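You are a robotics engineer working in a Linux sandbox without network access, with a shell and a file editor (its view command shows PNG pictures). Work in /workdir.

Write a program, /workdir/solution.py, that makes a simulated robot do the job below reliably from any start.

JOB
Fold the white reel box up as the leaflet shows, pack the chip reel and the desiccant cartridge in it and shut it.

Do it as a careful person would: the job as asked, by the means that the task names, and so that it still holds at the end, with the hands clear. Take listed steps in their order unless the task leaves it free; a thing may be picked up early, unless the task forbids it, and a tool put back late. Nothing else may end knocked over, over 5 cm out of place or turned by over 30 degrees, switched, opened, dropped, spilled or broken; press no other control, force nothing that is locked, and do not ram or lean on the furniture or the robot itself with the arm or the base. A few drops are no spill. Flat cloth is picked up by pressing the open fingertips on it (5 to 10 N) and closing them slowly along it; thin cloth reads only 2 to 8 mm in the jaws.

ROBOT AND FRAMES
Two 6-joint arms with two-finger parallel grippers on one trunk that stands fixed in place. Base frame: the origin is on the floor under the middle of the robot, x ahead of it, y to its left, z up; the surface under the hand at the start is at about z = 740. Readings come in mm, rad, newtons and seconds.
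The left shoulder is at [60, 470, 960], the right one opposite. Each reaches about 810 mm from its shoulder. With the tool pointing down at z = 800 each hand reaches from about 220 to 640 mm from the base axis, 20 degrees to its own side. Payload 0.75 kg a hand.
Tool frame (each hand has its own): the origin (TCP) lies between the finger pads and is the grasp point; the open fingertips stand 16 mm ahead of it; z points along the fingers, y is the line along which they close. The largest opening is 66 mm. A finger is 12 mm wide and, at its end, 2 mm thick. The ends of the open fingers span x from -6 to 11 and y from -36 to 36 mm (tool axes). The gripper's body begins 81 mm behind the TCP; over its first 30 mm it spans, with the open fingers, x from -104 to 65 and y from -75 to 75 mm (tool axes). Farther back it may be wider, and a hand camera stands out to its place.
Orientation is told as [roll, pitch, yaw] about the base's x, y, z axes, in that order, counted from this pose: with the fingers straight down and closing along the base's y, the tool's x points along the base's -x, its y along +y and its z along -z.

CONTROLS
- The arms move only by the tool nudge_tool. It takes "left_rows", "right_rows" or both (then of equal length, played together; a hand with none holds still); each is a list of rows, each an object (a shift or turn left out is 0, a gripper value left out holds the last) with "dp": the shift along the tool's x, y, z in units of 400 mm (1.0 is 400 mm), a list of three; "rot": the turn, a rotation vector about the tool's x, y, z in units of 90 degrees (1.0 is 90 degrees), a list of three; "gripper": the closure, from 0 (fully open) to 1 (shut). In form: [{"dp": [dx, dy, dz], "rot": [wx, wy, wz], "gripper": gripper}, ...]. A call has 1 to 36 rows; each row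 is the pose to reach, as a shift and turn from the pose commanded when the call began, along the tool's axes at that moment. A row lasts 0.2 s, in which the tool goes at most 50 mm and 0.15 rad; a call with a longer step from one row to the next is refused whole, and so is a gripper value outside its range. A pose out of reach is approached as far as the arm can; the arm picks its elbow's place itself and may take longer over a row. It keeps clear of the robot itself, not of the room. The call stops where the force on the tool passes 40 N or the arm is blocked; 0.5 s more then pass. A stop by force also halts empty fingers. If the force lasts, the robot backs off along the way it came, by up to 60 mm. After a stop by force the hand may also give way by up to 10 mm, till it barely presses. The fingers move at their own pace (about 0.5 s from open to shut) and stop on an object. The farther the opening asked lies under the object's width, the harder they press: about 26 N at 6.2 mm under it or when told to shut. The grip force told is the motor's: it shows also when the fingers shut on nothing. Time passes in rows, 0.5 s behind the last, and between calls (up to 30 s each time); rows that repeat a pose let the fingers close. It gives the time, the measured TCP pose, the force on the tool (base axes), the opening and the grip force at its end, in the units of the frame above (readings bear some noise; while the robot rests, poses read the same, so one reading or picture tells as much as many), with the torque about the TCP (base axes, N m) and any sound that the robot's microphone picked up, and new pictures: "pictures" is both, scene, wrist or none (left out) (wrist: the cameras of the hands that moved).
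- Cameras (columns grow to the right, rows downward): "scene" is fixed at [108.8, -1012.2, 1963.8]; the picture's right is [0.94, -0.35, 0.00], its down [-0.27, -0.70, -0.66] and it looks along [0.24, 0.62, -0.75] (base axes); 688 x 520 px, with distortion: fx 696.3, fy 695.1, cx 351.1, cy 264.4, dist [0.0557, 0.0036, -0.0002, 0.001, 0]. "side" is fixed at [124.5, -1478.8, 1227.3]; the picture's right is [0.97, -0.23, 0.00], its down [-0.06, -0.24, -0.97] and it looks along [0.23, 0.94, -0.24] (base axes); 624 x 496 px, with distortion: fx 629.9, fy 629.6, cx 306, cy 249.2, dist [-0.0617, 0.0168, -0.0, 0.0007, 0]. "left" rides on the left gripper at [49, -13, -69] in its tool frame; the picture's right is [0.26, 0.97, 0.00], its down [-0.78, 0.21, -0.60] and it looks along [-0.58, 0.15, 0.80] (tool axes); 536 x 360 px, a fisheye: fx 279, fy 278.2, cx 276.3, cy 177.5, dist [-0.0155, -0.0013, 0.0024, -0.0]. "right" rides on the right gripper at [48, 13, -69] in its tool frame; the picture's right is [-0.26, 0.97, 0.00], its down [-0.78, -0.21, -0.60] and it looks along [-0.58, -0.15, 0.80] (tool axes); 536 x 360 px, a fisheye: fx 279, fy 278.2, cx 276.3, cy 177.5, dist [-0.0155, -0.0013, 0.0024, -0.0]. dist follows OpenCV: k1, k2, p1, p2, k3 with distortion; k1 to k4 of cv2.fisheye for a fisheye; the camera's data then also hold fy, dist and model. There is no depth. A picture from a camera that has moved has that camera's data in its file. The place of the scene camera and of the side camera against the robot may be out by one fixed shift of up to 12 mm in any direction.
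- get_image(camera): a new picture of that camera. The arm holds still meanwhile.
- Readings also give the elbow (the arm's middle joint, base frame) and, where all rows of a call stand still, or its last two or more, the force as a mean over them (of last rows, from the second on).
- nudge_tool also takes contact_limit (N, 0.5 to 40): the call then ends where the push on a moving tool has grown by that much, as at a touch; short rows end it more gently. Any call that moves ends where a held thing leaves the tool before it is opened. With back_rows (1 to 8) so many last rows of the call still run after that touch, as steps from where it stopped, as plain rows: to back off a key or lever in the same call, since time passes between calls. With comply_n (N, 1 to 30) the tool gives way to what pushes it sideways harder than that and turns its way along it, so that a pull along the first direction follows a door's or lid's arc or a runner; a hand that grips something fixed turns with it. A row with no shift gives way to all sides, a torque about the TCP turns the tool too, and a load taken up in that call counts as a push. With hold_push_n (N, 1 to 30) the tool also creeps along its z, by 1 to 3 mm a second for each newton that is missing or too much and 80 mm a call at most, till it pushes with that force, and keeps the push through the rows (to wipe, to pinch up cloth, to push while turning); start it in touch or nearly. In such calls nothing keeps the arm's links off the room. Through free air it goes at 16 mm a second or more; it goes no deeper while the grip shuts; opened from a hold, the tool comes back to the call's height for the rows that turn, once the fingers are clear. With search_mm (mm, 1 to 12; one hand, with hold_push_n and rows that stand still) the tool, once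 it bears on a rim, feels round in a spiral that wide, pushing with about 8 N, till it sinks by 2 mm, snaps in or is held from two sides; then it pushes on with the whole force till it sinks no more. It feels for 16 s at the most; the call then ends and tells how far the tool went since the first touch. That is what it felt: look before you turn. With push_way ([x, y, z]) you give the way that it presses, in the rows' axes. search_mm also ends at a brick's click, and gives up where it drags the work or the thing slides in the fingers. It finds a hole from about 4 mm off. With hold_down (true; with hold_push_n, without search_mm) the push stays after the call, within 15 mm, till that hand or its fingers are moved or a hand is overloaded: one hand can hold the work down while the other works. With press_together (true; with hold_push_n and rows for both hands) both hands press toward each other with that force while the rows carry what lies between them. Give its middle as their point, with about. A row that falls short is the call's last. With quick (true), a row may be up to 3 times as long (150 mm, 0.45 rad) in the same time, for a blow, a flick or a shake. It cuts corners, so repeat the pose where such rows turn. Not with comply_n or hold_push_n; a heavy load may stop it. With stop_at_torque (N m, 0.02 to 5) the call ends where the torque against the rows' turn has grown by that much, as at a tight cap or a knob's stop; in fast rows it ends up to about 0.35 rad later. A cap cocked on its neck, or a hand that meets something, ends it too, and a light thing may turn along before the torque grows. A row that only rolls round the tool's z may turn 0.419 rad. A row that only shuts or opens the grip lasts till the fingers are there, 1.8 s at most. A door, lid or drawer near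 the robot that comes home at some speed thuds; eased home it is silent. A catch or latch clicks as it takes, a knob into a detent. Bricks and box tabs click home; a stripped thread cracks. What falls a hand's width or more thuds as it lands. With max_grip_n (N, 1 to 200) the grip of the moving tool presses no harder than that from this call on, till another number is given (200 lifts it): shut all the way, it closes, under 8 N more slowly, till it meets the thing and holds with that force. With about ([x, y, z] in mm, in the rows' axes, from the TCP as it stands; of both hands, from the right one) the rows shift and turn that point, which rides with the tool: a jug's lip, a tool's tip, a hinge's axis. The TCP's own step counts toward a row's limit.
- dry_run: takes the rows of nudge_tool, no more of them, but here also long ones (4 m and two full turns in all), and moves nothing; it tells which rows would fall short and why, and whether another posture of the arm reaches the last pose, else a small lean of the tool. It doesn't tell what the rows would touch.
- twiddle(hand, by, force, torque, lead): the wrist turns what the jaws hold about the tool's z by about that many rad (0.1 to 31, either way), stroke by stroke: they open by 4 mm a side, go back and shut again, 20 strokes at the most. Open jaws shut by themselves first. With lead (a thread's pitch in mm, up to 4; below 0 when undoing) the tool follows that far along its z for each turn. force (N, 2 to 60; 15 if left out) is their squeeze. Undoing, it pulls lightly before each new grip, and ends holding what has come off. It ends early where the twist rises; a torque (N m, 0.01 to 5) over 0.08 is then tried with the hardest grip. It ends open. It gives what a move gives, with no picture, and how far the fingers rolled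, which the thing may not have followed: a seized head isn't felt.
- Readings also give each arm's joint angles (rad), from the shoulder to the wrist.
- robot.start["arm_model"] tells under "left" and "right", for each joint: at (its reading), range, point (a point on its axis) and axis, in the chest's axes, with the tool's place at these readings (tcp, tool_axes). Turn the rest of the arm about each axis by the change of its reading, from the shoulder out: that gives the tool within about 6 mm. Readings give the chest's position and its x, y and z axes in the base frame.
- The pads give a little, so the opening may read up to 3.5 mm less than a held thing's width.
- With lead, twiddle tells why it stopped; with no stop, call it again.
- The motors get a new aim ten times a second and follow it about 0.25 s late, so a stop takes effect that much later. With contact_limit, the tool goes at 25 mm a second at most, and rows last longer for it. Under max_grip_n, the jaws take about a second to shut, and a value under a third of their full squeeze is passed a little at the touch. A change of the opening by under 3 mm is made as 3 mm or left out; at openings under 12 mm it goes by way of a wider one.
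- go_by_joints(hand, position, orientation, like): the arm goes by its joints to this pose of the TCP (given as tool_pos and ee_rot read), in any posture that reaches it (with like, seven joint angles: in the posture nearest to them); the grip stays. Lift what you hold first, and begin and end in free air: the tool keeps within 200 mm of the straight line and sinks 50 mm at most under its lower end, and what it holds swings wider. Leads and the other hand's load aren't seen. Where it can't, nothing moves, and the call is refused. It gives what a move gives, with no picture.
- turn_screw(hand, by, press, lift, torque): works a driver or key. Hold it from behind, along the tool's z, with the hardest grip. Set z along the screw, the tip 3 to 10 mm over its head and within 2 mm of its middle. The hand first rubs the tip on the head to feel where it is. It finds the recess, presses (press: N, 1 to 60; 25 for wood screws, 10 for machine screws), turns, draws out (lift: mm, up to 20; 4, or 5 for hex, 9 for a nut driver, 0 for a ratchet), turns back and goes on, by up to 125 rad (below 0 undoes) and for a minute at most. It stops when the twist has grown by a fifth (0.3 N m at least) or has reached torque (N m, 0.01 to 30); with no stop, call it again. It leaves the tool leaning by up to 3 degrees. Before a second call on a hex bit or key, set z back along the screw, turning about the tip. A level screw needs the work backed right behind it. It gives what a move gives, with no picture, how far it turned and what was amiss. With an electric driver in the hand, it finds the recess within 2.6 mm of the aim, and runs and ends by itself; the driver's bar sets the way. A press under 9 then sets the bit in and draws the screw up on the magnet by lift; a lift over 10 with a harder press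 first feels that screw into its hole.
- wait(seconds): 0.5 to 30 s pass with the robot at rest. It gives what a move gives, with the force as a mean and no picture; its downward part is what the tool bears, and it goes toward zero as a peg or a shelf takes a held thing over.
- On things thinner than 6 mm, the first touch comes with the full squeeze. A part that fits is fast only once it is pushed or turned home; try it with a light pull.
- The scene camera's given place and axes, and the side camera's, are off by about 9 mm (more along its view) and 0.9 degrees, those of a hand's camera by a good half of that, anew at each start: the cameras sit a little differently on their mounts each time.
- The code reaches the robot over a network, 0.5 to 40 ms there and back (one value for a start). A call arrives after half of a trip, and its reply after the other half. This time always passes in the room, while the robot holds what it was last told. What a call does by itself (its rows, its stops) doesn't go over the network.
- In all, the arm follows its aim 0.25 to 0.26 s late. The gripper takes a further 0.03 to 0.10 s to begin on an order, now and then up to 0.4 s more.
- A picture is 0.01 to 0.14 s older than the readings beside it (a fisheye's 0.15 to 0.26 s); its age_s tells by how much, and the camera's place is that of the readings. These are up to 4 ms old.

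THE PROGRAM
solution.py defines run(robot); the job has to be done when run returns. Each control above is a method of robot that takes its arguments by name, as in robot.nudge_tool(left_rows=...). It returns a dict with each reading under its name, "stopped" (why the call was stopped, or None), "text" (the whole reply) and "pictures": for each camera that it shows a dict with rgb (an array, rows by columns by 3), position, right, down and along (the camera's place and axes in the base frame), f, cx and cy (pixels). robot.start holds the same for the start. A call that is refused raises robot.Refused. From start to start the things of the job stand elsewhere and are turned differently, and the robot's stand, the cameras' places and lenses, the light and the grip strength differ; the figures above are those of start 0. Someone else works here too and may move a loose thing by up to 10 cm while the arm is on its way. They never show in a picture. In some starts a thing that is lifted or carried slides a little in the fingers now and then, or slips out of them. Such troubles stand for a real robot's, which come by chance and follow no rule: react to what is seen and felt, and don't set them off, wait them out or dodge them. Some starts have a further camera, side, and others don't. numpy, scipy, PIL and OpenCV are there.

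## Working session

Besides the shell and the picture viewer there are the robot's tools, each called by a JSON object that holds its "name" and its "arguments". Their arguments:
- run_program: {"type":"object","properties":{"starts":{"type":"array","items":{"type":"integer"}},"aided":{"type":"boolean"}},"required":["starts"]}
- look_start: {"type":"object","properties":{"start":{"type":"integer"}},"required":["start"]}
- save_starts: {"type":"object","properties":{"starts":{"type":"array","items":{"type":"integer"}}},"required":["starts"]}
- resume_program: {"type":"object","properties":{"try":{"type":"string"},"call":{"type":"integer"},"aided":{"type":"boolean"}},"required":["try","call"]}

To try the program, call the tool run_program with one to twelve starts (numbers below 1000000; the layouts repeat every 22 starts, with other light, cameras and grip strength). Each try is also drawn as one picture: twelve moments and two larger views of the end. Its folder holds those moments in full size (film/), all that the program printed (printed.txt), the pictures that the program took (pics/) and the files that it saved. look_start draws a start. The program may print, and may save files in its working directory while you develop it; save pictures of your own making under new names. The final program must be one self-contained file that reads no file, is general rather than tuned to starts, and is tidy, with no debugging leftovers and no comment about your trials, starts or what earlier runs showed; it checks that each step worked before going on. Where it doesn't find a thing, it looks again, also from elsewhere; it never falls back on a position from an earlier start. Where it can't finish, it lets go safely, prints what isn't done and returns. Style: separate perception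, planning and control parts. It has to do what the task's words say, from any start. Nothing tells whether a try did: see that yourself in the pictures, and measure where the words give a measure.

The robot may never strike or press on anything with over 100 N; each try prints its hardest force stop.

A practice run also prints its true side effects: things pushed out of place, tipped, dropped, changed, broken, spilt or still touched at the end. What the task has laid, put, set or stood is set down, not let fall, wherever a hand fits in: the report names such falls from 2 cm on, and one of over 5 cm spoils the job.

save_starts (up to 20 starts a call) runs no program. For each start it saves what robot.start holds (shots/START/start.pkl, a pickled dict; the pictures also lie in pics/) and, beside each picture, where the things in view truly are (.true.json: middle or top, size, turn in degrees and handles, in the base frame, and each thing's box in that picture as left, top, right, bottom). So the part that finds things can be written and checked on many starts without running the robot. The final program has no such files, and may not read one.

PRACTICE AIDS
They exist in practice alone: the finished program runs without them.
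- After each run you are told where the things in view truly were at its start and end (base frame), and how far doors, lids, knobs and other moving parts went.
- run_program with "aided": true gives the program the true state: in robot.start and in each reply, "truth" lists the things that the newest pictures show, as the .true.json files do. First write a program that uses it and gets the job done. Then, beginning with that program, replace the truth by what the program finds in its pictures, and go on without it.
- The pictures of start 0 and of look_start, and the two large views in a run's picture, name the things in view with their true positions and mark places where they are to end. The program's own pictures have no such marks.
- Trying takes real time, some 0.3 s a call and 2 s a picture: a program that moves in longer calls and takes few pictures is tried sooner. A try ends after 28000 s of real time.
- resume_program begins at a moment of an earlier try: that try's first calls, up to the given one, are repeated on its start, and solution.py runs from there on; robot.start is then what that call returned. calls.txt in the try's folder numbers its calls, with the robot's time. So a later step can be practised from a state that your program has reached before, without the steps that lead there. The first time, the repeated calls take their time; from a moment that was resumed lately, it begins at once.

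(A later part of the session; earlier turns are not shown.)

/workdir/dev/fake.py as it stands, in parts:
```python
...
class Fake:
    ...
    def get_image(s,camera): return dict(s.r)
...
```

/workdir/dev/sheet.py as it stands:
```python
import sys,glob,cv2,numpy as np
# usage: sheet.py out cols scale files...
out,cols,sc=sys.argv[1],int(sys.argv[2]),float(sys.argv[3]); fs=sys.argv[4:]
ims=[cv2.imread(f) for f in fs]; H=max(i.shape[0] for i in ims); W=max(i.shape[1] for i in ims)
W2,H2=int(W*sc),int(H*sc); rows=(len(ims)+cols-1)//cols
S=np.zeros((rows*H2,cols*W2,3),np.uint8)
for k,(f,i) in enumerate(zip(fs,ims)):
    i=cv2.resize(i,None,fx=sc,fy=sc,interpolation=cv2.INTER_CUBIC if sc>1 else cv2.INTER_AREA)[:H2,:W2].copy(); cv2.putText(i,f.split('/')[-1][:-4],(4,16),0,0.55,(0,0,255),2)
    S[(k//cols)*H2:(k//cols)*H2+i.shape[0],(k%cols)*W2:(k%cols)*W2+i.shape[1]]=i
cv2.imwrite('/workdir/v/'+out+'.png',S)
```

```bash
cd /workdir && P=runs/130_start76/pics; python3 dev/sheet.py s76 3 0.8 $P/769_right.png $P/776_right.png $P/780_left.png $P/787_left.png $P/798_right.png $P/804_scene.png $P/807_right.png $P/814_right.png $P/818_left.png; ls runs/130_start76/film; sed -n '690,770p' runs/130_start76/calls.txt | awk '{printf "%s:%s:%s ", $1,$2,substr($4,1,3)}'; cat dev/whole.py | head -70; cat dev/shim.py
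```

```text
00_0s.png
01_56s.png
02_132s.png
03_196s.png
04_312s.png
05_491s.png
06_774s.png
07_956s.png
08_1187s.png
09_1466s.png
10_1814s.png
11_1981s.png
690:1697.6:get 691:1701.2:nud 692:1703.3:nud 693:1711.0:nud 694:1713.3:nud 695:1716.2:nud 696:1719.2:nud 697:1721.7:nud 698:1723.3:nud 699:1730.2:nud 700:1734.6:nud 701:1735.7:wai 702:1735.7:get 703:1740.6:nud 704:1745.6:nud 705:1746.7:wai 706:1746.7:get 707:1748.4:nud 708:1751.1:nud 709:1752.7:nud 710:1757.7:nud 711:1762.1:nud 712:1763.1:wai 713:1763.2:get 714:1767.8:nud 715:1774.0:nud 716:1775.0:wai 717:1775.1:get 718:1781.8:nud 719:1786.4:nud 720:1787.4:wai 721:1787.5:get 722:1790.2:nud 723:1791.3:wai 724:1791.3:get 725:1794.3:nud 726:1795.3:wai 727:1795.4:get 728:1797.4:nud 729:1801.9:nud 730:1803.0:wai 731:1803.0:get 732:1805.8:nud 733:1806.8:wai 734:1806.9:get 735:1810.0:nud 736:1811.0:wai 737:1811.0:get 738:1813.0:nud 739:1814.0:wai 740:1814.1:get 741:1828.4:nud 742:1829.4:wai 743:1829.5:get 744:1831.2:nud 745:1834.2:nud 746:1835.7:nud 747:1838.7:nud 748:1843.3:nud 749:1844.3:wai 750:1844.3:get 751:1849.2:nud 752:1854.8:nud 753:1855.8:wai 754:1855.9:get 755:1861.8:nud 756:1866.4:nud 757:1867.4:wai 758:1867.5:get 759:1870.2:nud 760:1871.3:wai 761:1871.3:get 762:1874.3:nud 763:1875.3:wai 764:1875.4:get 765:1877.3:nud 766:1881.9:nud 767:1882.9:wai 768:1883.0:get 769:1885.8:nud 770:1886.8:wai import time
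OUT=[]; WATCH=[]; SYNC=globals().get('SYNC',True)
def log(*a):
    print(*a,*OUT,file=open('log.txt','a')); OUT.clear()
def aided(): return '' in DEV['robot'].T and not DEV.get('fake')
def place_err(job):
    if not aided(): return ''
    t=true_box(); e=job.box; return 'E(%.0f,%.0f,%.1f)'%(*(e.origin-t.origin)[:2],np.degrees(wrap(e.yaw-t.yaw)))
def angles(job,names):
    r=DEV['robot']; return ' '.join('%s=%.0f~%.0f/%s%s'%(n,job.angle(n),job.estimate.angle_spread(n),r.T[TN[n]]['now'] if TN[n] in r.T else '','' if TN[n] in r.new else '?') for n in names)
def wrapped(cls,name):
    def deco(f):
        old=getattr(cls,name); setattr(cls,name,lambda s,*a,**k:f(old,s,*a,**k))
    return deco
@wrapped(Count,'note')
def _(old,s,r):
    t=r.get('text','') if hasattr(r,'get') else ''
    for m in re.findall(r'click|thud|crack|out of reach|held thing',t): OUT.append('<%s>'%m)
    if hasattr(r,'get') and r.get('stopped') and 'held' not in r['stopped']: OUT.append('<STOP %s>'%r['stopped'][:50])
    return old(s,r)
@wrapped(Estimate,'update')
def _(old,s,shot,*a,**k):
    f=old(s,shot,*a,**k)
    if s is DEV['job'].estimate and shot is not None: OUT.append('%s%d:%s'%(shot.source[0],len(DEV['shots'])-1,'%.2f'%f.share() if f else 'X'))
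    return f
@wrapped(Worker,'begin')
def _(old,s,step,*a,**k):
    p,st=old(s,step,*a,**k); OUT.append('{%.2f %s %s %s}'%(p.ease,p.hand[0],''.join('%s%s'%(k[0],v) for k,v in p.way.path.keywords.items() if k in('along','finger','swing','lean','heading')),place_err(s))); return p,st
def skill(name):
    @wrapped(Worker,name)
    def _(old,s,*a,**k):
        r=DEV['robot']; top=not DEV.get('depth'); DEV['depth']=DEV.get('depth',0)+1
        if OUT: log('  ')
        if top and name!='lay': mark(str(r.n),s)
        head='#%d t%.0f %s %s'%(r.n,s.rig.reading['clock'],name,' '.join(str(x) if not isinstance(x,float) else '%.0f'%x for x in a if isinstance(x,(str,int,float))))
        if name in('carry','shove'): head+=' to %.0f %.0f %.0f'%(*a[-1][:2],np.degrees(a[-1][2]))
        try: return old(s,*a,**k)
        except Exception as e: OUT.append('!!%s'%e); raise
        finally: DEV['depth']-=1; log(head)
for n in 'carry shove roll tilt fold turn_ear curl tuck seat_tabs raise_lid lay_in transfer nudge_reel close_lid'.split(): skill(n)
@wrapped(Observer,'inspect')
def _(old,s,*names,**k):
    try: return old(s,*names,**k)
    finally:
        line='   => '+angles(s,names)+' '+place_err(s)+say()
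        if aided():
            t=true_box(); r=DEV['robot']
            for n in HINGES:
                d=abs(t.angles[n]-s.angle(n))
                if TN[n] in r.new and d>(4 if n in names else 6):
                    line+=' OFF %s %.0f/%.0f'%(n,s.angle(n),t.angles[n])
                    if SYNC: s.estimate.expect_angle(n,t.angles[n],2)
            if SYNC and (np.linalg.norm(t.origin-s.box.origin)>15 or abs(wrap(t.yaw-s.box.yaw))>.06): line+=' OFF place'; s.estimate.expect_place(*t.origin[:2],s.box.yaw+wrap(t.yaw-s.box.yaw),4,.02)
        log(line)
@wrapped(Observer,'get_bearings')
def _(old,s):
    v=old(s); T=DEV['robot'].T; log('bearings',place_err(s),say(),'edge',s.planner.edge*vec(1,100))
    for n,k in(('reel','chip reel'),('cartridge','desiccant cartridge'),('leaflet','box leaflet')):
        log('  ',n,s.things[n]*vec(1,1,57.3),*((T[k]['centre'],T[k]['yaw']) if k in T else ()))
    return v
_fs=fit_site
def fit_site(v,sh,site,sp):
    r=_fs(v,sh,site,sp)
    if len(v)<3: OUT.append('fit(%.0f,%.0f,%.0f q%.2f)'%(*(r[0]-site)*vec(1,1,57),r[1].max()))
    return r
@wrapped(Observer,'seen_in_box')
def _(old,s,name):
    r=old(s,name); T=DEV['robot'].T; k='chip reel' if name=='reel' else 'desiccant cartridge'
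    log('   => in box',r,*((true_box().local(vec(*T[k]['centre'])).round(),) if aided() else ())); return r
def steps_of(job):
import pickle, base64, traceback
np.set_printoptions(suppress=True, precision=1, linewidth=200)
class Count:
    def __init__(s,robot,n=0): s._r=robot; s.n=n; s.start=robot.start; s.Refused=robot.Refused; s.T={}; s.new=set(); s.note(robot.start)
    def note(s,r):
        s.new=set()
        for t in r.get('truth',[]): n=t['name'].replace('white reel box','').strip(); s.T[n]=t; s.new.add(n)
        return r
    def __getattr__(s,k):
        f=getattr(s._r,k)
        def call(**a):
            s.n+=1; r=f(**a); open('texts.txt','a').write('#%d %s %s\n%s\n'%(s.n,k,{x:len(v) if isinstance(v,list) else v for x,v in a.items()},r.get('text','')[:1500])); return s.note(r)
        return call
TN={'side+':'right side','side-':'left side','back ear+':'right back ear','back ear-':'left back ear','front ear+':'right front ear','front ear-':'left front ear','front':'front wall','top':'wall top','inner':'inner wall','back':'back wall','lid':'lid','wing+':'right lid wing','wing-':'left lid wing','flap':'lid flap'}
DEV=dict(marks={},shots=[],log=[])
def true_box():
    r=DEV['robot']; b=r.T['']; c=vec(*b['centre']); y=np.radians(b['yaw'])
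    if 'lid' in r.new and 'back wall' in r.T:
        d=vec(*r.T['back wall' if abs(r.T['back wall']['now'])>2 else 'lid']['pivot'])-c; y2=np.arctan2(d[1],d[0])-np.pi/2
        if abs(wrap(y2-y))<0.012: y=y+wrap(y2-y)/2
    return Box(c[0],c[1],y,{k:r.T[v]['now'] for k,v in TN.items() if v in r.T})
def say(*names):
    r=DEV['robot']; b=r.T.get('')
    if b is None: return ''
    return '[%d %d y%d%s '%(*b['centre'][:2],b['yaw'],' TILT%s z%d'%(b['tilt'],b['centre'][2]) if b['tilt'] else '')+' '.join('%s=%s%s'%(n,r.T[TN[n]]['now'] if TN[n] in r.T else '','' if TN[n] in r.new else '?') for n in names)+']'
def mark(name,job):
    r=job.rig.robot; job.rig.robot=None; reading=job.rig.reading; job.rig.reading={k:v for k,v in reading.items() if k not in('pictures','text','truth')}
    for m,_ in job.rig.mounts.values(): m.rgb=None
    DEV['marks'][name]=dict(n=r.n,T=dict(r.T),job=freeze(job),step=DEV.get('step',0)); job.rig.robot=r; job.rig.reading=reading
    pickle.dump(DEV['marks'],open('marks.pkl','wb'))
def freeze(o):
    if type(o).__name__ in globals() and hasattr(o,'__dict__') and type(o) is globals()[type(o).__name__]: return ('@obj',type(o).__name__,id(o),freeze(o.__dict__))
    if isinstance(o,dict): return {k:freeze(v) for k,v in o.items()}
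    if isinstance(o,(list,tuple)): return type(o)(freeze(v) for v in o)
    return o.copy() if isinstance(o,np.ndarray) else o
def thaw(o,memo):
    if isinstance(o,tuple) and len(o)==4 and isinstance(o[0],str) and o[0]=='@obj':
        if o[2] not in memo: memo[o[2]]=object.__new__(globals()[o[1]]); memo[o[2]].__dict__.update(thaw(o[3],memo))
        return memo[o[2]]
    if isinstance(o,dict): return {k:thaw(v,memo) for k,v in o.items()}
    if isinstance(o,(list,tuple)): return type(o)(thaw(v,memo) for v in o)
    return o
_play0=Rig._play
def _play(s,commands,options):
    _play0(s,commands,options)
    for h in commands:
        a=s.arms[h]; DEV['log'].append(dict(h=h,cmd=a.command.copy(),q=a.q.copy(),rub=a.rub.copy(),meas=s.joints(h),force=a.aim.force,z=a.aim.point[2],F=s.reading[h+'_ft_force'],M=s.reading[h+'_moment'],n=s.robot.n))
Rig._play=_play
_shot0=Rig.shot
def _shot(s,source):
    sh=_shot0(s,source); r=s.robot; cam=dict(sh.camera.__dict__); cam['rgb']=cv2.imencode('.png',cam['rgb'])[1]
    tb=true_box() if '' in r.T else None
    DEV['shots'].append(dict(n=r.n,source=source,cam=cam,q=sh.q,x=s.estimate.x.copy(),P=s.estimate.P.copy(),T={k:v for k,v in r.T.items()},new=set(r.new),true=tb and (tb.origin,tb.yaw,tb.angles))); return sh
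Rig.shot=_shot
def run(robot):
    st=pickle.loads(base64.b64decode(STATE)) if 'STATE' in globals() else None
    r=DEV['robot']=Count(robot,st['n'] if st else 0); job=None
    if st:
        r.T={**st['T'],**r.T}; job=thaw(st['job'],{}); job.rig.robot=r; job.rig.reading=robot.start; job.estimate.__dict__.setdefault('outcomes',()); job.planner.__dict__.setdefault('setbacks',0); DEV['step']=st['step']
    try: trial(r,job)
    except Exception: print(' < '.join('%s:%d'%(f.name,f.lineno) for f in traceback.extract_tb(__import__('sys').exc_info()[2])[:0:-1] if f.name[0]!='_'),traceback.format_exc().splitlines()[-1][:200])
    pickle.dump((DEV['shots'],DEV['log']),open('rec.pkl','wb'))
```

View /workdir/v/s76.png

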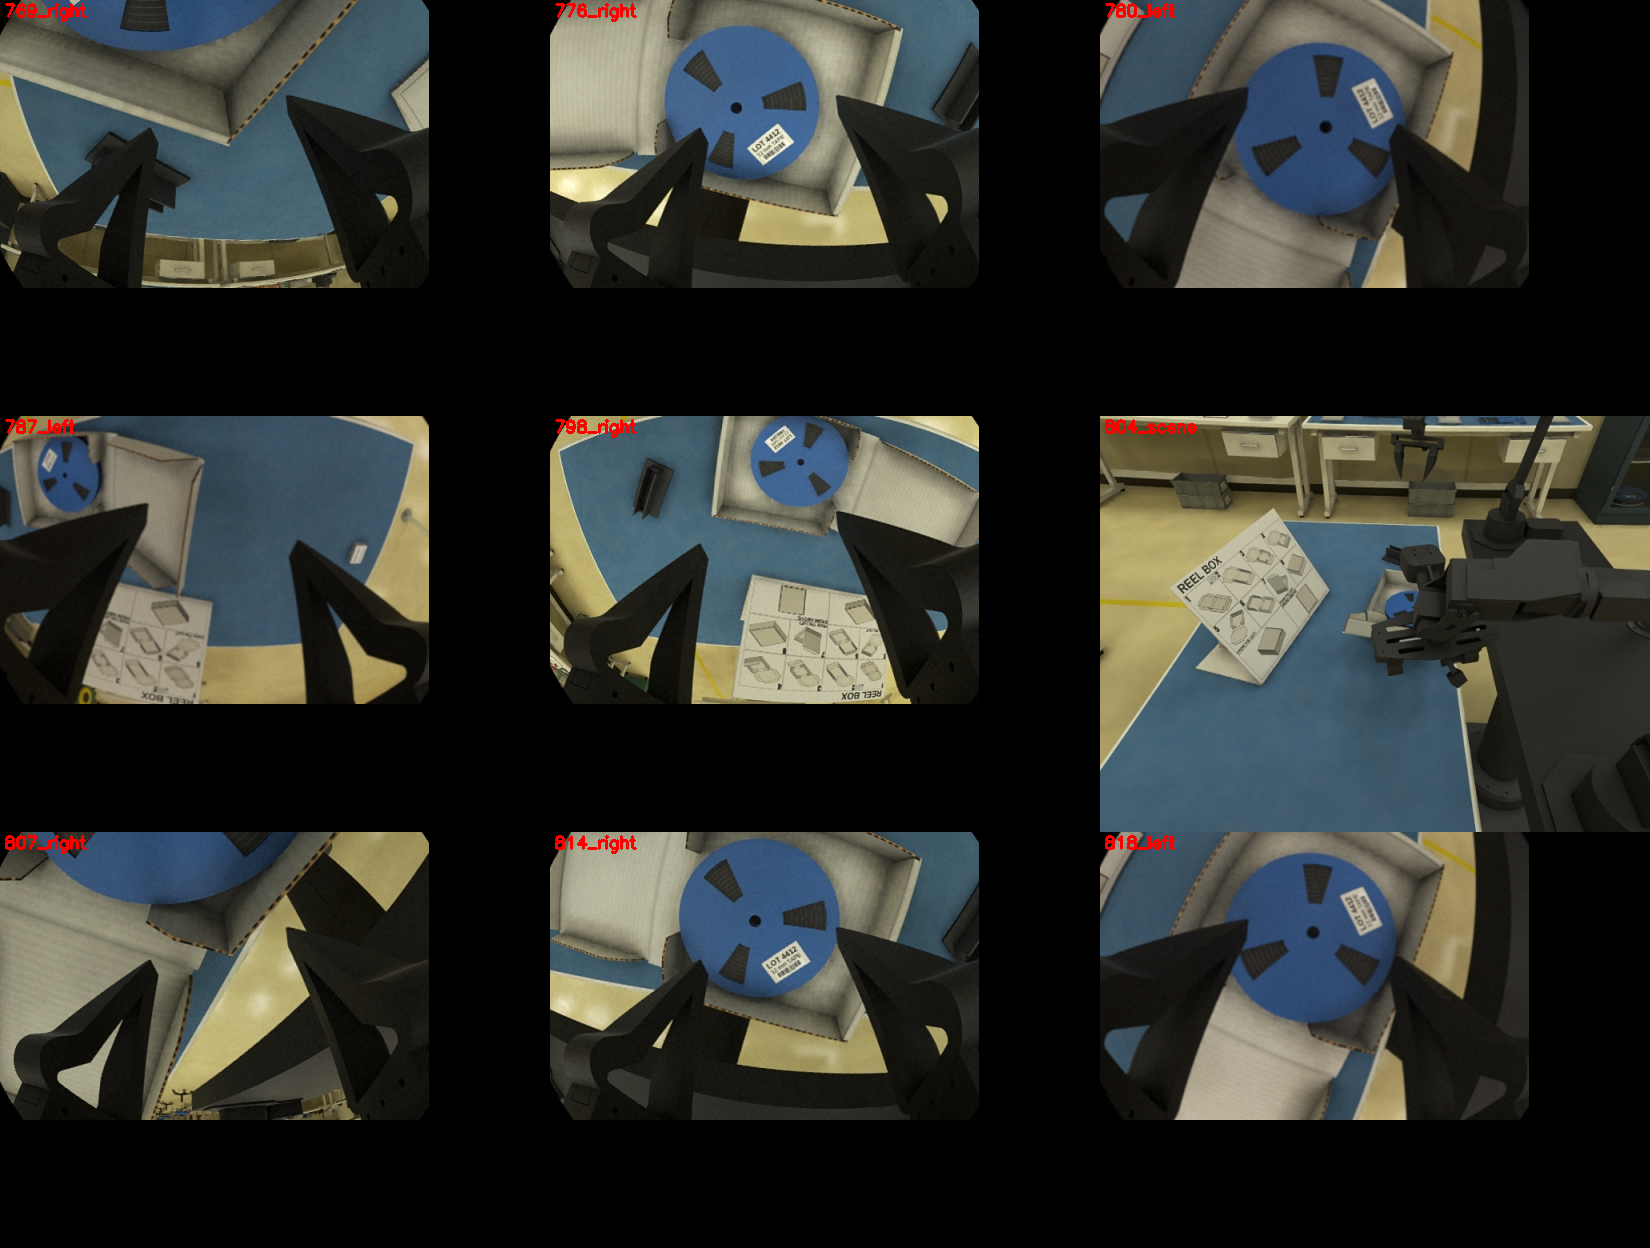

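```bash
cd /workdir && P=runs/130_start76/pics; python3 dev/sheet.py s76 3 0.8 $P/724_left.png $P/729_left.png $P/734_left.png $P/748_left.png $P/752_right.png $P/765_right.png; dev/mk "free whole"
```

```text
(no output)
```

View /workdir/v/s76.png

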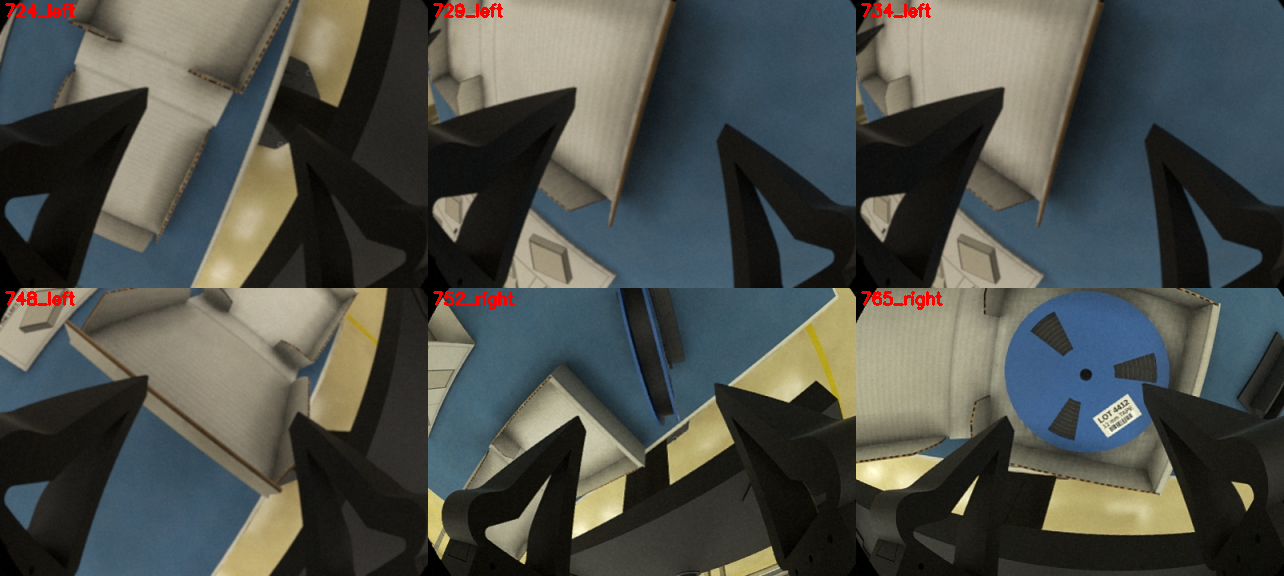

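{"name": "run_program", "arguments": {"starts": [76,84], "aided": true}}

```text
start 76: the program ran to its end; ended at 1867 s after 737 calls; force stops 0; side effects: none; picture: runs/131_start76/film.png
truly, at the start (base frame, mm): white reel box middle [459.0, -57.0, 741.0], turned 27.0 degrees; chip reel middle [416.0, -447.0, 835.0], turned -31.0 degrees; white reel box inside top [459.0, -56.0, 743.0], turned 27.0 degrees; desiccant cartridge middle [516.0, 396.0, 748.0], turned -98.0 degrees; white reel box lid middle [339.0, 183.0, 741.0], turned to 0.0 degrees (shut 90.0, open 0.0); white reel box back wall middle [398.0, 65.0, 741.0], turned to -0.0 degrees (shut 90.0, open 0.0); white reel box right lid wing middle [447.0, 241.0, 741.0], turned to 0.0 degrees (shut 90.0, open 0.0); white reel box left front ear middle [403.0, -239.0, 741.0], turned to 0.0 degrees (shut 90.0, open 0.0); white reel box right back ear middle [516.0, 124.0, 741.0], turned to 0.0 degrees (shut 90.0, open 0.0); white reel box left side middle [341.0, -117.0, 741.0], turned to 0.0 degrees (shut 90.0, open 0.0); white reel box left lid wing middle [228.0, 132.0, 741.0], turned to 0.0 degrees (shut 90.0, open 0.0); white reel box left back ear middle [280.0, 6.0, 741.0], turned to 0.0 degrees (shut 90.0, open 0.0); white reel box lid flap middle [282.0, 298.0, 741.0], turned to 0.0 degrees (shut 90.0, open 0.0); white reel box front wall middle [521.0, -180.0, 741.0], turned to -0.0 degrees (shut 90.0, open 0.0); white reel box wall top middle [534.0, -206.0, 741.0], turned to -0.0 degrees (shut 90.0, open 0.0); white reel box inner wall middle [546.0, -231.0, 741.0], turned to 0.0 degrees (shut 90.0, open 0.0)
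truly, at the end (base frame, mm): white reel box middle [412.0, -9.0, 741.0], turned 2.0 degrees; chip reel middle [415.0, 8.0, 752.0], turned -42.0 degrees; white reel box inside top [412.0, -8.0, 743.0], turned 2.0 degrees; desiccant cartridge middle [408.0, -8.0, 770.0], turned -89.0 degrees; reel holder middle [414.0, -446.0, 761.0], turned -121.0 degrees; white reel box wall top middle [415.0, -118.0, 793.0], turned to 87.3 degrees (shut 90.0, open 0.0); white reel box front wall middle [415.0, -121.0, 767.0], turned to 89.5 degrees (shut 90.0, open 0.0); white reel box left front ear middle [338.0, -120.0, 766.0], turned to 89.6 degrees (shut 90.0, open 0.0); white reel box inner wall middle [415.0, -114.0, 768.0], turned to 91.9 degrees (shut 90.0, open 0.0); white reel box lid flap middle [415.0, -110.0, 765.0], turned to 85.7 degrees (shut 90.0, open 0.0); white reel box back wall middle [408.0, 103.0, 767.0], turned to 87.6 degrees (shut 90.0, open 0.0); white reel box right front ear middle [492.0, -115.0, 767.0], turned to 89.6 degrees (shut 90.0, open 0.0); white reel box left back ear middle [331.0, 97.0, 766.0], turned to 89.5 degrees (shut 90.0, open 0.0); white reel box right back ear middle [486.0, 101.0, 767.0], turned to 89.5 degrees (shut 90.0, open 0.0)
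truly, parts that move: white reel box lid turns from 90 (shut) to 0 (open) degrees: 0 at the start, -2.1 to 94.2 on the way, 94.1 at the end; white reel box back wall turns from 90 (shut) to 0 (open) degrees: -0 at the start, -3.5 to 90.5 on the way, 87.6 at the end; white reel box right lid wing turns from 90 (shut) to 0 (open) degrees: 0 at the start, 0 to 155.1 on the way, 92.1 at the end; white reel box left front ear turns from 90 (shut) to 0 (open) degrees: 0 at the start, -74.1 to 153.2 on the way, 89.6 at the end; white reel box right back ear turns from 90 (shut) to 0 (open) degrees: 0 at the start, -66.1 to 149.3 on the way, 89.5 at the end; white reel box left side turns from 90 (shut) to 0 (open) degrees: 0 at the start, 0 to 159.5 on the way, 91.1 at the end; white reel box left lid wing turns from 90 (shut) to 0 (open) degrees: 0 at the start, -0.1 to 154 on the way, 91.5 at the end; white reel box left back ear turns from 90 (shut) to 0 (open) degrees: 0 at the start, -74 to 149.1 on the way, 89.5 at the end
step 8

start 84: the program ran to its end; ended at 2211 s after 865 calls; force stops 0; side effects: none; picture: runs/131_start84/film.png
truly, at the start (base frame, mm): white reel box middle [375.0, -74.0, 741.0], turned 16.0 degrees; chip reel middle [496.0, -401.0, 835.0], turned -27.0 degrees; white reel box inside top [375.0, -72.0, 743.0], turned 16.0 degrees; desiccant cartridge middle [462.0, 386.0, 748.0], turned -176.0 degrees; white reel box lid middle [301.0, 185.0, 741.0], turned to 0.0 degrees (shut 90.0, open 0.0); white reel box back wall middle [338.0, 58.0, 741.0], turned to -0.0 degrees (shut 90.0, open 0.0); white reel box right lid wing middle [418.0, 222.0, 741.0], turned to 0.0 degrees (shut 90.0, open 0.0); white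 reel box right back ear middle [465.0, 94.0, 741.0], turned to 0.0 degrees (shut 90.0, open 0.0); white reel box left lid wing middle [183.0, 155.0, 741.0], turned to 0.0 degrees (shut 90.0, open 0.0); white reel box left back ear middle [211.0, 22.0, 741.0], turned to 0.0 degrees (shut 90.0, open 0.0); white reel box lid flap middle [266.0, 308.0, 741.0], turned to 0.0 degrees (shut 90.0, open 0.0); white reel box left side middle [248.0, -110.0, 741.0], turned to 0.0 degrees (shut 90.0, open 0.0); white reel box right side middle [503.0, -37.0, 741.0], turned to 0.0 degrees (shut 90.0, open 0.0); white reel box left front ear middle [286.0, -242.0, 741.0], turned to 0.0 degrees (shut 90.0, open 0.0); white reel box front wall middle [413.0, -206.0, 741.0], turned to -0.0 degrees (shut 90.0, open 0.0); white reel box wall top middle [421.0, -233.0, 741.0], turned to -0.0 degrees (shut 90.0, open 0.0)
truly, at the end (base frame, mm): white reel box middle [416.0, -9.0, 741.0], turned 2.0 degrees; chip reel middle [414.0, -10.0, 752.0], turned -42.0 degrees; white reel box inside top [416.0, -7.0, 743.0], turned 2.0 degrees; desiccant cartridge middle [416.0, -6.0, 770.0], turned -88.0 degrees; reel holder middle [494.0, -401.0, 761.0], turned -117.0 degrees; white reel box wall top middle [420.0, -118.0, 793.0], turned to 86.6 degrees (shut 90.0, open 0.0); white reel box front wall middle [420.0, -121.0, 767.0], turned to 89.5 degrees (shut 90.0, open 0.0); white reel box left front ear middle [343.0, -120.0, 766.0], turned to 89.6 degrees (shut 90.0, open 0.0); white reel box inner wall middle [420.0, -114.0, 768.0], turned to 92.6 degrees (shut 90.0, open 0.0); white reel box lid flap middle [420.0, -109.0, 765.0], turned to 85.7 degrees (shut 90.0, open 0.0); white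 reel box back wall middle [412.0, 103.0, 767.0], turned to 87.6 degrees (shut 90.0, open 0.0); white reel box right front ear middle [497.0, -115.0, 766.0], turned to 89.6 degrees (shut 90.0, open 0.0); white reel box left back ear middle [334.0, 96.0, 766.0], turned to 89.5 degrees (shut 90.0, open 0.0); white reel box right back ear middle [489.0, 102.0, 766.0], turned to 89.5 degrees (shut 90.0, open 0.0)
truly, parts that move: white reel box lid turns from 90 (shut) to 0 (open) degrees: 0 at the start, -6.7 to 94.2 on the way, 94.1 at the end; white reel box back wall turns from 90 (shut) to 0 (open) degrees: -0 at the start, -3.9 to 90.5 on the way, 87.6 at the end; white reel box right lid wing turns from 90 (shut) to 0 (open) degrees: 0 at the start, 0 to 155.7 on the way, 92.4 at the end; white reel box right back ear turns from 90 (shut) to 0 (open) degrees: 0 at the start, -73.6 to 147.4 on the way, 89.5 at the end; white reel box left lid wing turns from 90 (shut) to 0 (open) degrees: 0 at the start, 0 to 153.8 on the way, 91.3 at the end; white reel box left back ear turns from 90 (shut) to 0 (open) degrees: 0 at the start, -78.9 to 147.5 on the way, 89.5 at the end; white reel box lid flap turns from 90 (shut) to 0 (open) degrees: 0 at the start, 0 to 120.9 on the way, 85.7 at the end; white reel box left side turns from 90 (shut) to 0 (open) degrees: 0 at the start, 0 to 161.4 on the way, 91.1 at the end
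folding side-: the fingertip went over the edge
step 8
```

```bash
cd /workdir; cat src/[a-y]_*.py > solution.py; md5sum solution.py solution_130.py; python3 dev/lg.py '131*' | cut -c1-170; grep -h -A2 nudge_reel runs/12[3-9]_*/log.txt runs/131_*/log.txt | grep -E "nudge_reel|in box" | cut -c1-90 | paste - - | sed 's/{.*}//; s/fit.*//' | head -50
```

```text
20b1d3b311a960b9a2246e4886f34353  solution.py
20b1d3b311a960b9a2246e4886f34353  solution_130.py
===== 131_start76
#56 transfer cartridge fit(0,-0,-0 q0.73) => E(0,-3,-0) l25:X => l27:X
#87 shove to 474 -104 22 => 
#110 shove to 414 -32 3 => 
#125 shove to 409 -118 -4 => 
#140 shove to 444 -40 -4 => 
#155 shove to 448 -26 -6
#87 roll side+ {0.77 l a-40f1s12} => 8/7?
#190 fold side+ 151 18 {0.56 r a-85f1s24l8} => 93/93?
#214 tilt side- {0.40 r a-70f-1s15} => 6/6? => {1.00 r a-60f1s20}
#232 carry to 446 -10 -19
#232 fold side- 151 18 {0.50 l a85f1s-12l14} => 84/82?
#264 fold side- 155 18 {0.49 l a85f1s0l14} => 98/95? => {1.00 l a0f1s0}
#286 carry to 410 -10 -12
#286 ear bE+ 147 {0.68 l h315l20f-1} => 88/88?
#320 ear bE- 147 {1.00 l h225l20f-1} => 89/88
#343 ear fE+ 147 {1.00 r h0l0f1} => 86/87
#369 ear fE- 147 {0.37 r h270l10f-1} => 83/83
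#393 ear fE- 151 {0.84 r h0l0f1} => 91/90
#413 tilt front {0.47 l a60f-1s30} => 12/9 -1/0 -1/0 => {1.00 l a0f1s0}
#431 carry to 428 -35 -19
#431 curl {0.54 r f-1s-12} => 46/47 37/31 -2/1
#460 fold side+ 97 {0.56 r a-85f1s0l14}
#473 tuck {0.73 r f1s12} <c> <c> => 89/89 85/80 94/98
#495 seat_tabs {1.00 r f1l0} => 89/89 85/89 94/89 => {1.00 r a0f1s0}
#505 carry to 405 -130 -4
#505 tilt wing+ {0.74 r a-20f-1s0} => 11/10
#534 fold wing+ 152 12 {0.49 l a280f-1s-24l8} => 93/92
#555 tilt wing- {0.67 r a-20f-1s0} => 10/10 => {0.95 r a0f1s0}
#573 carry to 405 -180 -4
#573 fold wing- 152 12 {0.28 l a280f1s0l14} => 91/92
#605 tilt flap r103:0.58 {0.59 r a0f1s0} => 5/5
#623 fold flap 124 0 {0.64 l a55f1s0l14} => 63/62 => bE+=88/87 => bE-=89/87
#649 raise_lid {0.35 l a-40f1s0} => back=37/36? lid=8/8
#672 transfer reel fit(0,2,-1 q0.40)
#672 lay_in reel => => in box [ 2 -1] [ 2. 0. 12.] fit(2,-1,0 q0.74) => {1.00 r a0f1s-20}
#688 carry to 400 -10 0
#699 transfer cartridge fit(-0,1,-0 q0.74)
#688 lay_in cartridge => => in box [-3 -0] [-4. 0. 30.] fit(-14,-11,1 q0.22) fit(-4,-0,44 q0.60) fit(-4,-0,-0 q0.60) fit(-4,-0,-45 q0.60)
#712 close_lid {0.64 r l21} => 94/94?
END #737 cpu79 si
===== 131_start84
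#58 transfer cartridge fit(-1,-1,-0 q0.71) => 
#89 shove to 376 17 15 => 
#104 shove to 357 53 10 => l30:X r31:X
#119 shove to 343 180 22 => 
#161 shove to 355 123 17
#89 roll side- {-0.00 l a0f1s0} !!the fingertip went over the edge => 0/-0? => 
#195 shove to 357 7 5 => 
#210 shove to 376 3 11 => 
#225 shove to 376 -10 15 => 
#240 shove to 374 -12 16
#195 roll side- {0.13 l a0f1s-24} => 7/6? => l56:X => l58:X
#280 shove to 366 -37 24 => 
#303 shove to 371 -56 22
#280 fold side- 151 18 {0.29 r a-85f-1s12l8} => 80/81
#339 fold side- 159 18 {0.74 r a0f1s0l14} => 96/96 => {0.97 r a0f-1s0}
#361 carry to 392 15 9
#361 tilt side+ {0.53 l a70f-1s0} => 10/10?
#394 fold side+ 151 18 {0.29 l a85f-1s-12l14} => 96/95?
#418 ear bE+ 147 {1.00 l h0l0f-1} => 82/81
#441 ear bE+ 151 {1.00 l h0l0f1} => 88/87 => {0.90 l a0f-1s0}
#461 carry to 410 65 2
#461 ear bE- 147 {0.80 l h225l20f-1} => 88/87
#495 ear fE+ 147 {0.73 r h45l20f1} => 84/85?
#521 ear fE- 147 {0.33 r h135l20f1} => 88/88?
#544 tilt front {0.34 l a20f1s15} => 12/9 -1/0 -1/0 => {1.00 l a60f-1s0}
#562 carry to 410 -35 9
#562 curl {0.29 r f-1s0} => 43/47 39/31 -1/1 OFF front 43/47
#591 tuck {0.74 r f1s12} <c> <c> => 89/89 85/80 94/98
#613 seat_tabs {1.00 r f1l0} => 89/89 85/89 94/90
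#623 tilt wing+ {0.28 r a-20f-1s-30} => 11/10
#641 fold wing+ 152 12 {0.26 l a230f1s0l14} => 94/93 => {0.96 r a0f-1s0}
#662 carry to 387 -130 -4
#662 tilt wing- {0.62 r a-20f-1s0} => 11/9 E(-3,0,-1) => {1.00 r a0f1s0 E(-3,0,-1)}
#691 carry to 351 -180 -11
#691 fold wing- 152 12 {0.18 l a280f1s0l14} => 90/91 => r123:X
#723 tilt flap r126:X {0.50 r a0f1s0} => 8/8
#751 fold flap 124 0 {0.78 l a0f1s0l14} => 62/59 => bE+=87/87 => bE-=88/86?
#777 raise_lid {0.35 l a0f1s0} => back=36/36? lid=8/8
#800 transfer reel fit(2,-1,1 q0.40)
#800 lay_in reel => => in box [-3. 0] [-2. 2. 12.] fit(-3,1,-0 q0.46) => {1.00 r a-60f1s-20}
#816 carry to 400 -10 -0
#827 transfer cartridge fit(1,-0,-1 q0.71)
#816 lay_in cartridge => => in box [0 1] [ 1. 3. 30.] fit(9,-6,-1 q0.19) fit(0,2,44 q0.74) fit(0,2,-0 q0.74) fit(0,2,-45 q0.74)
#840 close_lid {0.67 r l21} => 94/94? E(-4,-2,-0)
END #865 cpu206 s
#1112 t2508 nudge_reel 315 5 -3 r179:0.92 	   => in box [0.9 2.8] [-0.  4. 12.] 
#764 t1958 nudge_reel 135 15 3 r125:0.92 	   => in box [-6.2  2. ] [-5.  2. 12.] 
#775 t1987 nudge_reel 225 3 -3 r127:0.94 	   => in box [-2.2  6.4] [-1.  7. 12.] 
#575 t1434 nudge_reel 135 15 3 r97:0.93 	   => in box [-5.4 -2.1] [-6. -1. 12.] 
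#586 t1456 nudge_reel 225 5 -2 r99:0.87 	   => in box [3.3 6.3] [ 3.  7. 12.] 
#651 t1552 nudge_reel 315 5 -3 r109:0.92 	   => in box [-4.1  3.9] [-4.  5. 12.] 
#832 t2147 nudge_reel 225 1 -4 r139:0.87 	   => in box [8.7 5.2] [10.  6. 12.] 
#843 t2173 nudge_reel 45 10 4 l143:0.92 	   => in box [ 1.9 -2.8] [ 2. -2. 12.] 
#865 t2231 nudge_reel 225 1 -4 r145:0.71 	   => in box [9.3 5.3] [10.  6. 12.] 
#876 t2257 nudge_reel 45 10 4 l147:0.85 	   => in box [ 1.8 -3.3] [ 2. -3. 12.] 
#757 t1773 nudge_reel 135 9 3 r123:0.95 	   => in box [-1.4  2.6] [-1.  4. 12.] 
```

```bash
cd /workdir && P=runs/130_start76/pics; python3 dev/sheet.py s76 2 1.4 $P/765_right.png $P/769_right.png $P/776_right.png $P/814_right.png; cat $P/765_right.json; echo; cat dev/lib.py
```

```text
{"position": [412.7, -198.4, 986.8], "right": [-0.0453, -0.9902, -0.1319], "down": [-0.9267, -0.0077, 0.3758], "along": [-0.3732, 0.1393, -0.9172], "f": 279.0, "cx": 276.3, "cy": 177.5, "fy": 278.2, "dist": [-0.0155, -0.0013, 0.0024, -0.0], "model": "fisheye", "age_s": 0.218}
import pickle,json,time,sys,glob,os
for f in sorted(glob.glob('/workdir/src/[a-y]_*.py')): exec(compile(open(f).read(),f,'exec'))
np.set_printoptions(precision=1,suppress=True,linewidth=200)
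def load_start(s):
    d=pickle.load(open(f'/workdir/shots/{s}/start.pkl','rb')); T={}
    for c in d['pictures']:
        for t in json.load(open(f'/workdir/shots/{s}/pics/000_{c}.true.json'))['things']: T[t['name']]=t
    return d,T
def overlay(est,shot,scale=1.5,x=None):
    cam,_=est.camera(shot,x); e=Edges(est.box(x),cam); off,found,cov=e.measure(shot.tones,3); found=found>.13; im=cv2.resize(cam.rgb[...,::-1],None,fx=scale,fy=scale)
    for p,o,f,c in zip(e.uv,off,found,cov): cv2.circle(im,tuple(int(v) for v in (p+.5)*scale),1+int(scale>1.6),(128,128,128) if c else (0,200,0) if f and abs(o)<1.5 else (0,0,255) if f else (255,0,255),-1)
    return im
def sheet(ims,cols,name='a'):
    H=max(i.shape[0] for i in ims); W=max(i.shape[1] for i in ims); S=np.zeros((H*-(-len(ims)//cols),W*cols,3),np.uint8)
    for k,i in enumerate(ims): S[k//cols*H:k//cols*H+i.shape[0],k%cols*W:k%cols*W+i.shape[1]]=i
    cv2.imwrite(f'/workdir/v/{name}.png',S)
def load_rec(run,only=None):
    S,L=pickle.load(open(f'/workdir/runs/{run}/rec.pkl','rb')); out=[]
    for i,s in enumerate(S):
        if only is not None and i not in only: out.append(s); continue
        cam=object.__new__(Camera); cam.__dict__.update(s['cam']); cam.rgb=cv2.imdecode(s['cam']['rgb'],1)
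        est=Estimate(); est.x,est.P=s['x'].copy(),s['P'].copy(); s['est']=est; s['shot']=Shot(s['source'],cam,s['q']); out.append(s)
    return out
def thaw(o,memo):
    if isinstance(o,tuple) and len(o)==4 and isinstance(o[0],str) and o[0]=='@obj':
        if o[2] not in memo: memo[o[2]]=object.__new__(globals()[o[1]]); memo[o[2]].__dict__.update(thaw(o[3],memo))
        return memo[o[2]]
    if isinstance(o,dict): return {k:thaw(v,memo) for k,v in o.items()}
    if isinstance(o,(list,tuple)): return type(o)(thaw(v,memo) for v in o)
    return o
def load_job(run,mark=None):
    M=pickle.load(open(f'/workdir/runs/{run}/marks.pkl','rb'))
    if not str(mark).isdigit(): mark=re.search(r'#(\d+) t\d+ '+mark,open(f'/workdir/runs/{run}/log.txt').read())[1]
    j=thaw(M[str(mark)]['job'],{}); j.estimate.__dict__.setdefault('outcomes',()); j.planner.__dict__.setdefault('setbacks',0); return j
def S_(*a): return re.sub(r'\[ ','[',re.sub(' +',' ',re.sub(r'\.(?=[ \]])','',' '.join(map(str,a)))))
def D_(site): return S_((site*vec(1,1,57.3)).round())
```

View /workdir/v/s76.png

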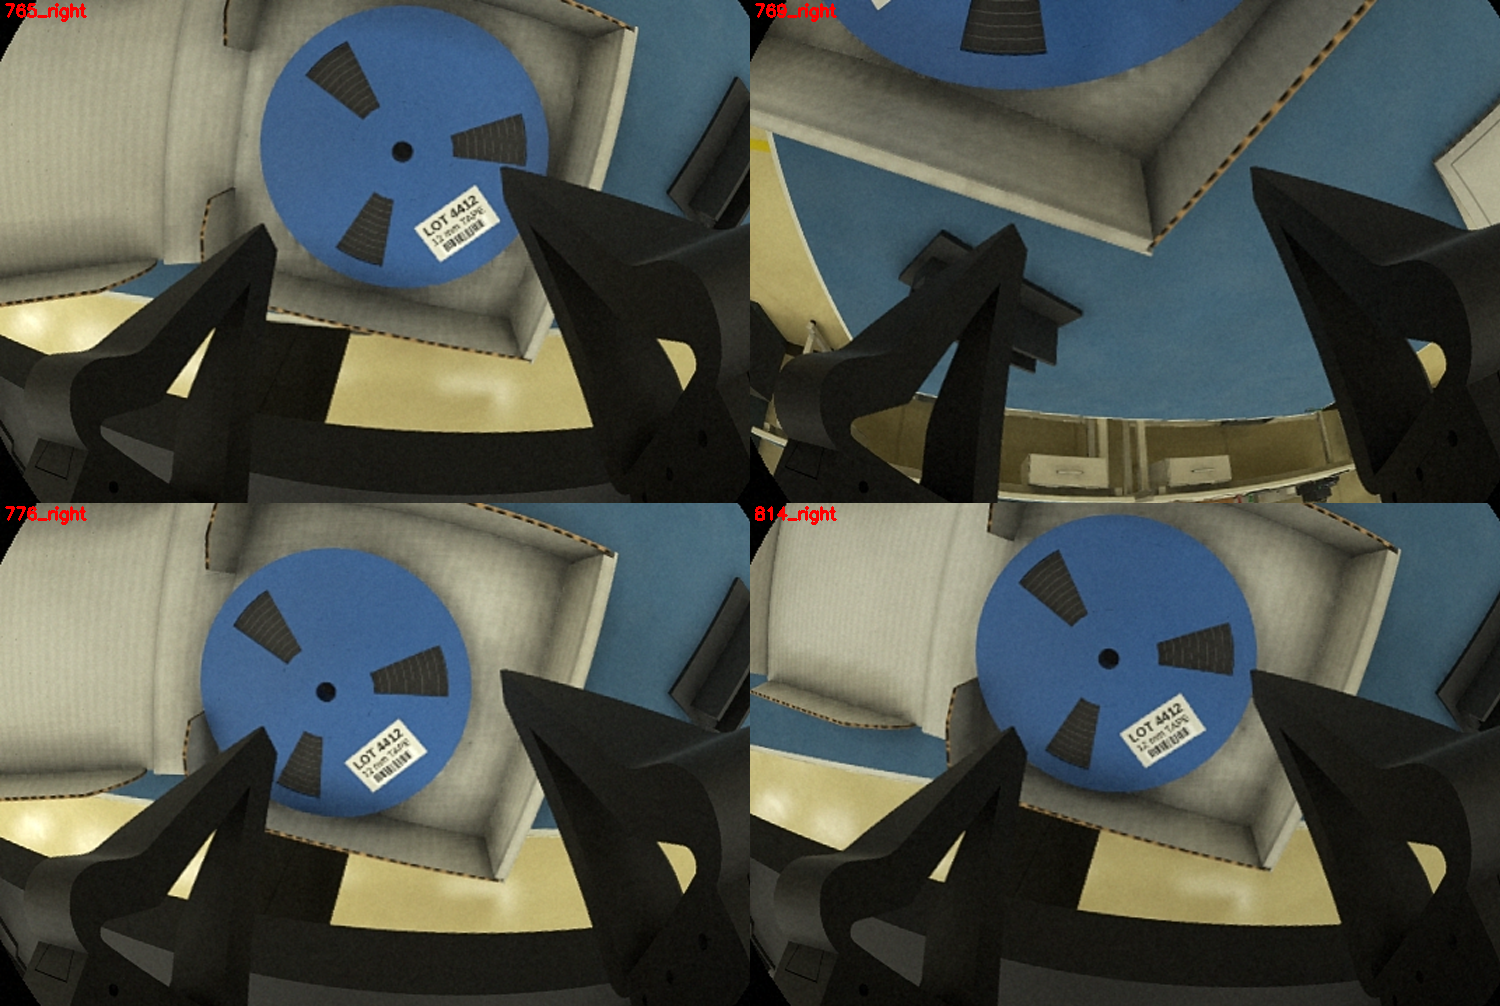

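```bash
cd /workdir && cat > dev/peek.py <<'EOF'
def run(robot):
    r = robot.start
    print(r.get('text', '')[:900])
    for cam in ('right', 'left'):
        p = robot.get_image(camera=cam)
        for t in p.get('truth', []):
            if t['name'] in ('white reel box', 'chip reel', 'white reel box back wall', 'white reel box lid'):
                print(cam, t['name'], t['centre'], t.get('yaw'), t.get('tilt'), t.get('now'))
EOF
cp dev/peek.py solution.py
```

```text
(no output)
```

{"name": "resume_program", "arguments": {"try": "130_start76", "call": 708, "aided": true}}

```text
start 76: the program ran to its end; ended at 1751 s after 2 calls; force stops 0; side effects: ship reel is still touched; picture: runs/132_start76/film.png
truly, at the start (base frame, mm): white reel box middle [459.0, -57.0, 741.0], turned 27.0 degrees; chip reel middle [416.0, -447.0, 835.0], turned -31.0 degrees; white reel box inside top [459.0, -56.0, 743.0], turned 27.0 degrees; desiccant cartridge middle [516.0, 396.0, 748.0], turned -98.0 degrees; white reel box lid middle [339.0, 183.0, 741.0], turned to 0.0 degrees (shut 90.0, open 0.0); white reel box back wall middle [398.0, 65.0, 741.0], turned to -0.0 degrees (shut 90.0, open 0.0); white reel box right lid wing middle [447.0, 241.0, 741.0], turned to 0.0 degrees (shut 90.0, open 0.0); white reel box left front ear middle [403.0, -239.0, 741.0], turned to 0.0 degrees (shut 90.0, open 0.0); white reel box right back ear middle [516.0, 124.0, 741.0], turned to 0.0 degrees (shut 90.0, open 0.0); white reel box left side middle [341.0, -117.0, 741.0], turned to 0.0 degrees (shut 90.0, open 0.0); white reel box left lid wing middle [228.0, 132.0, 741.0], turned to 0.0 degrees (shut 90.0, open 0.0); white reel box left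 back ear middle [280.0, 6.0, 741.0], turned to 0.0 degrees (shut 90.0, open 0.0); white reel box lid flap middle [282.0, 298.0, 741.0], turned to 0.0 degrees (shut 90.0, open 0.0); white reel box front wall middle [521.0, -180.0, 741.0], turned to -0.0 degrees (shut 90.0, open 0.0); white reel box wall top middle [534.0, -206.0, 741.0], turned to -0.0 degrees (shut 90.0, open 0.0); white reel box inner wall middle [546.0, -231.0, 741.0], turned to 0.0 degrees (shut 90.0, open 0.0)
truly, at the end (base frame, mm): white reel box middle [393.0, -185.0, 741.0], turned -10.0 degrees; chip reel middle [391.0, -184.0, 752.0], turned -50.0 degrees; white reel box inside top [393.0, -183.0, 743.0], turned -10.0 degrees; desiccant cartridge middle [571.0, 545.0, 748.0], turned -180.0 degrees; white reel box right front ear middle [451.0, -304.0, 767.0], turned to 89.6 degrees (shut 90.0, open 0.0); white reel box inner wall middle [375.0, -288.0, 768.0], turned to 91.5 degrees (shut 90.0, open 0.0); white reel box front wall middle [374.0, -295.0, 767.0], turned to 89.4 degrees (shut 90.0, open 0.0); white reel box wall top middle [375.0, -292.0, 793.0], turned to 87.6 degrees (shut 90.0, open 0.0); white reel box right side middle [498.0, -202.0, 767.0], turned to 90.6 degrees (shut 90.0, open 0.0); white reel box left front ear middle [299.0, -279.0, 766.0], turned to 89.6 degrees (shut 90.0, open 0.0); white reel box right back ear middle [488.0, -89.0, 767.0], turned to 86.7 degrees (shut 90.0, open 0.0); reel holder middle [414.0, -446.0, 761.0], turned -121.0 degrees; white reel box left side middle [288.0, -167.0, 767.0], turned to 91.0 degrees (shut 90.0, open 0.0); white reel box back wall middle [415.0, -54.0, 757.0], turned to 36.0 degrees (shut 90.0, open 0.0); white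 reel box left back ear middle [335.0, -64.0, 766.0], turned to 87.6 degrees (shut 90.0, open 0.0); white reel box lid flap middle [443.0, 111.0, 941.0], turned to 59.2 degrees (shut 90.0, open 0.0)
truly, parts that move: white reel box lid turns from 90 (shut) to 0 (open) degrees: 0 at the start, -5.6 to 23.6 on the way, 8.5 at the end; white reel box back wall turns from 90 (shut) to 0 (open) degrees: -0 at the start, -1.6 to 90.5 on the way, 36 at the end; white reel box right lid wing turns from 90 (shut) to 0 (open) degrees: 0 at the start, 0 to 160.6 on the way, 96.3 at the end; white reel box left front ear turns from 90 (shut) to 0 (open) degrees: 0 at the start, -76.6 to 142.1 on the way, 89.6 at the end; white reel box right back ear turns from 90 (shut) to 0 (open) degrees: 0 at the start, -66 to 149.7 on the way, 86.7 at the end; white reel box left side turns from 90 (shut) to 0 (open) degrees: 0 at the start, 0 to 160.3 on the way, 91 at the end; white reel box left lid wing turns from 90 (shut) to 0 (open) degrees: 0 at the start, 0 to 158.9 on the way, 95.3 at the end; white reel box left back ear turns from 90 (shut) to 0 (open) degrees: 0 at the start, -76.5 to 147.8 on the way, 87.6 at the end
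clock: 1751.1
left_tool_pos: [384.5, 376.9, 1077.1]
left_ee_rot: [-0.099, -0.441, -1.171]
left_ft_force: [6.9, -0.5, 0.1]
left_mean force: [6.31, -0.57, 0.8]
left_moment: [-0.1, -0.2, 0.14]
left_gripper_width: 65.9
left_gripper_force: 0.1
left_joint angles: [0.024, -0.164, 0.0, 1.765, 0.445, 1.461, -1.203]
left_elbow: [70.0, 470.0, 1265.9]
right_tool_pos: [443.5, -264.7, 766.3]
right_ee_rot: [0.026, -0.201, -1.056]
right_ft_force: [-2.2, -5.9, 3.4]
right_mean force: [-2.78, -4.47, 3.72]
right_moment: [0.18, -0.17, 0.04]
right_gripper_width: 0.0
right_gripper_force: 25.2
right_joint angles: [0.583, 0.6, 0.0, 1.756, -0.284, 0.792, 1.836]
right_elbow: [241.8, -350.1, 1174.0]
right joints allow a turn about the tool's z of: [1.222, -4.887]
chest position: [0.2, -0.1, 960.1]
chest axes: [[1.0, 0.0, 0.0], [0.0, 1.0, 0.0], [0.0, 0.0, 1.0]]
right white reel box [393.0, -185.0, 741.0] -10.0 0 None
right chip reel [391.0, -184.0, 752.0] -50.0 0 None
right white reel box back wall [415.0, -54.0, 757.0] None None 36.0
left white reel box [393.0, -185.0, 741.0] -10.0 0 None
left chip reel [391.0, -184.0, 752.0] -50.0 0 None
left white reel box back wall [415.0, -54.0, 757.0] None None 36.0
```

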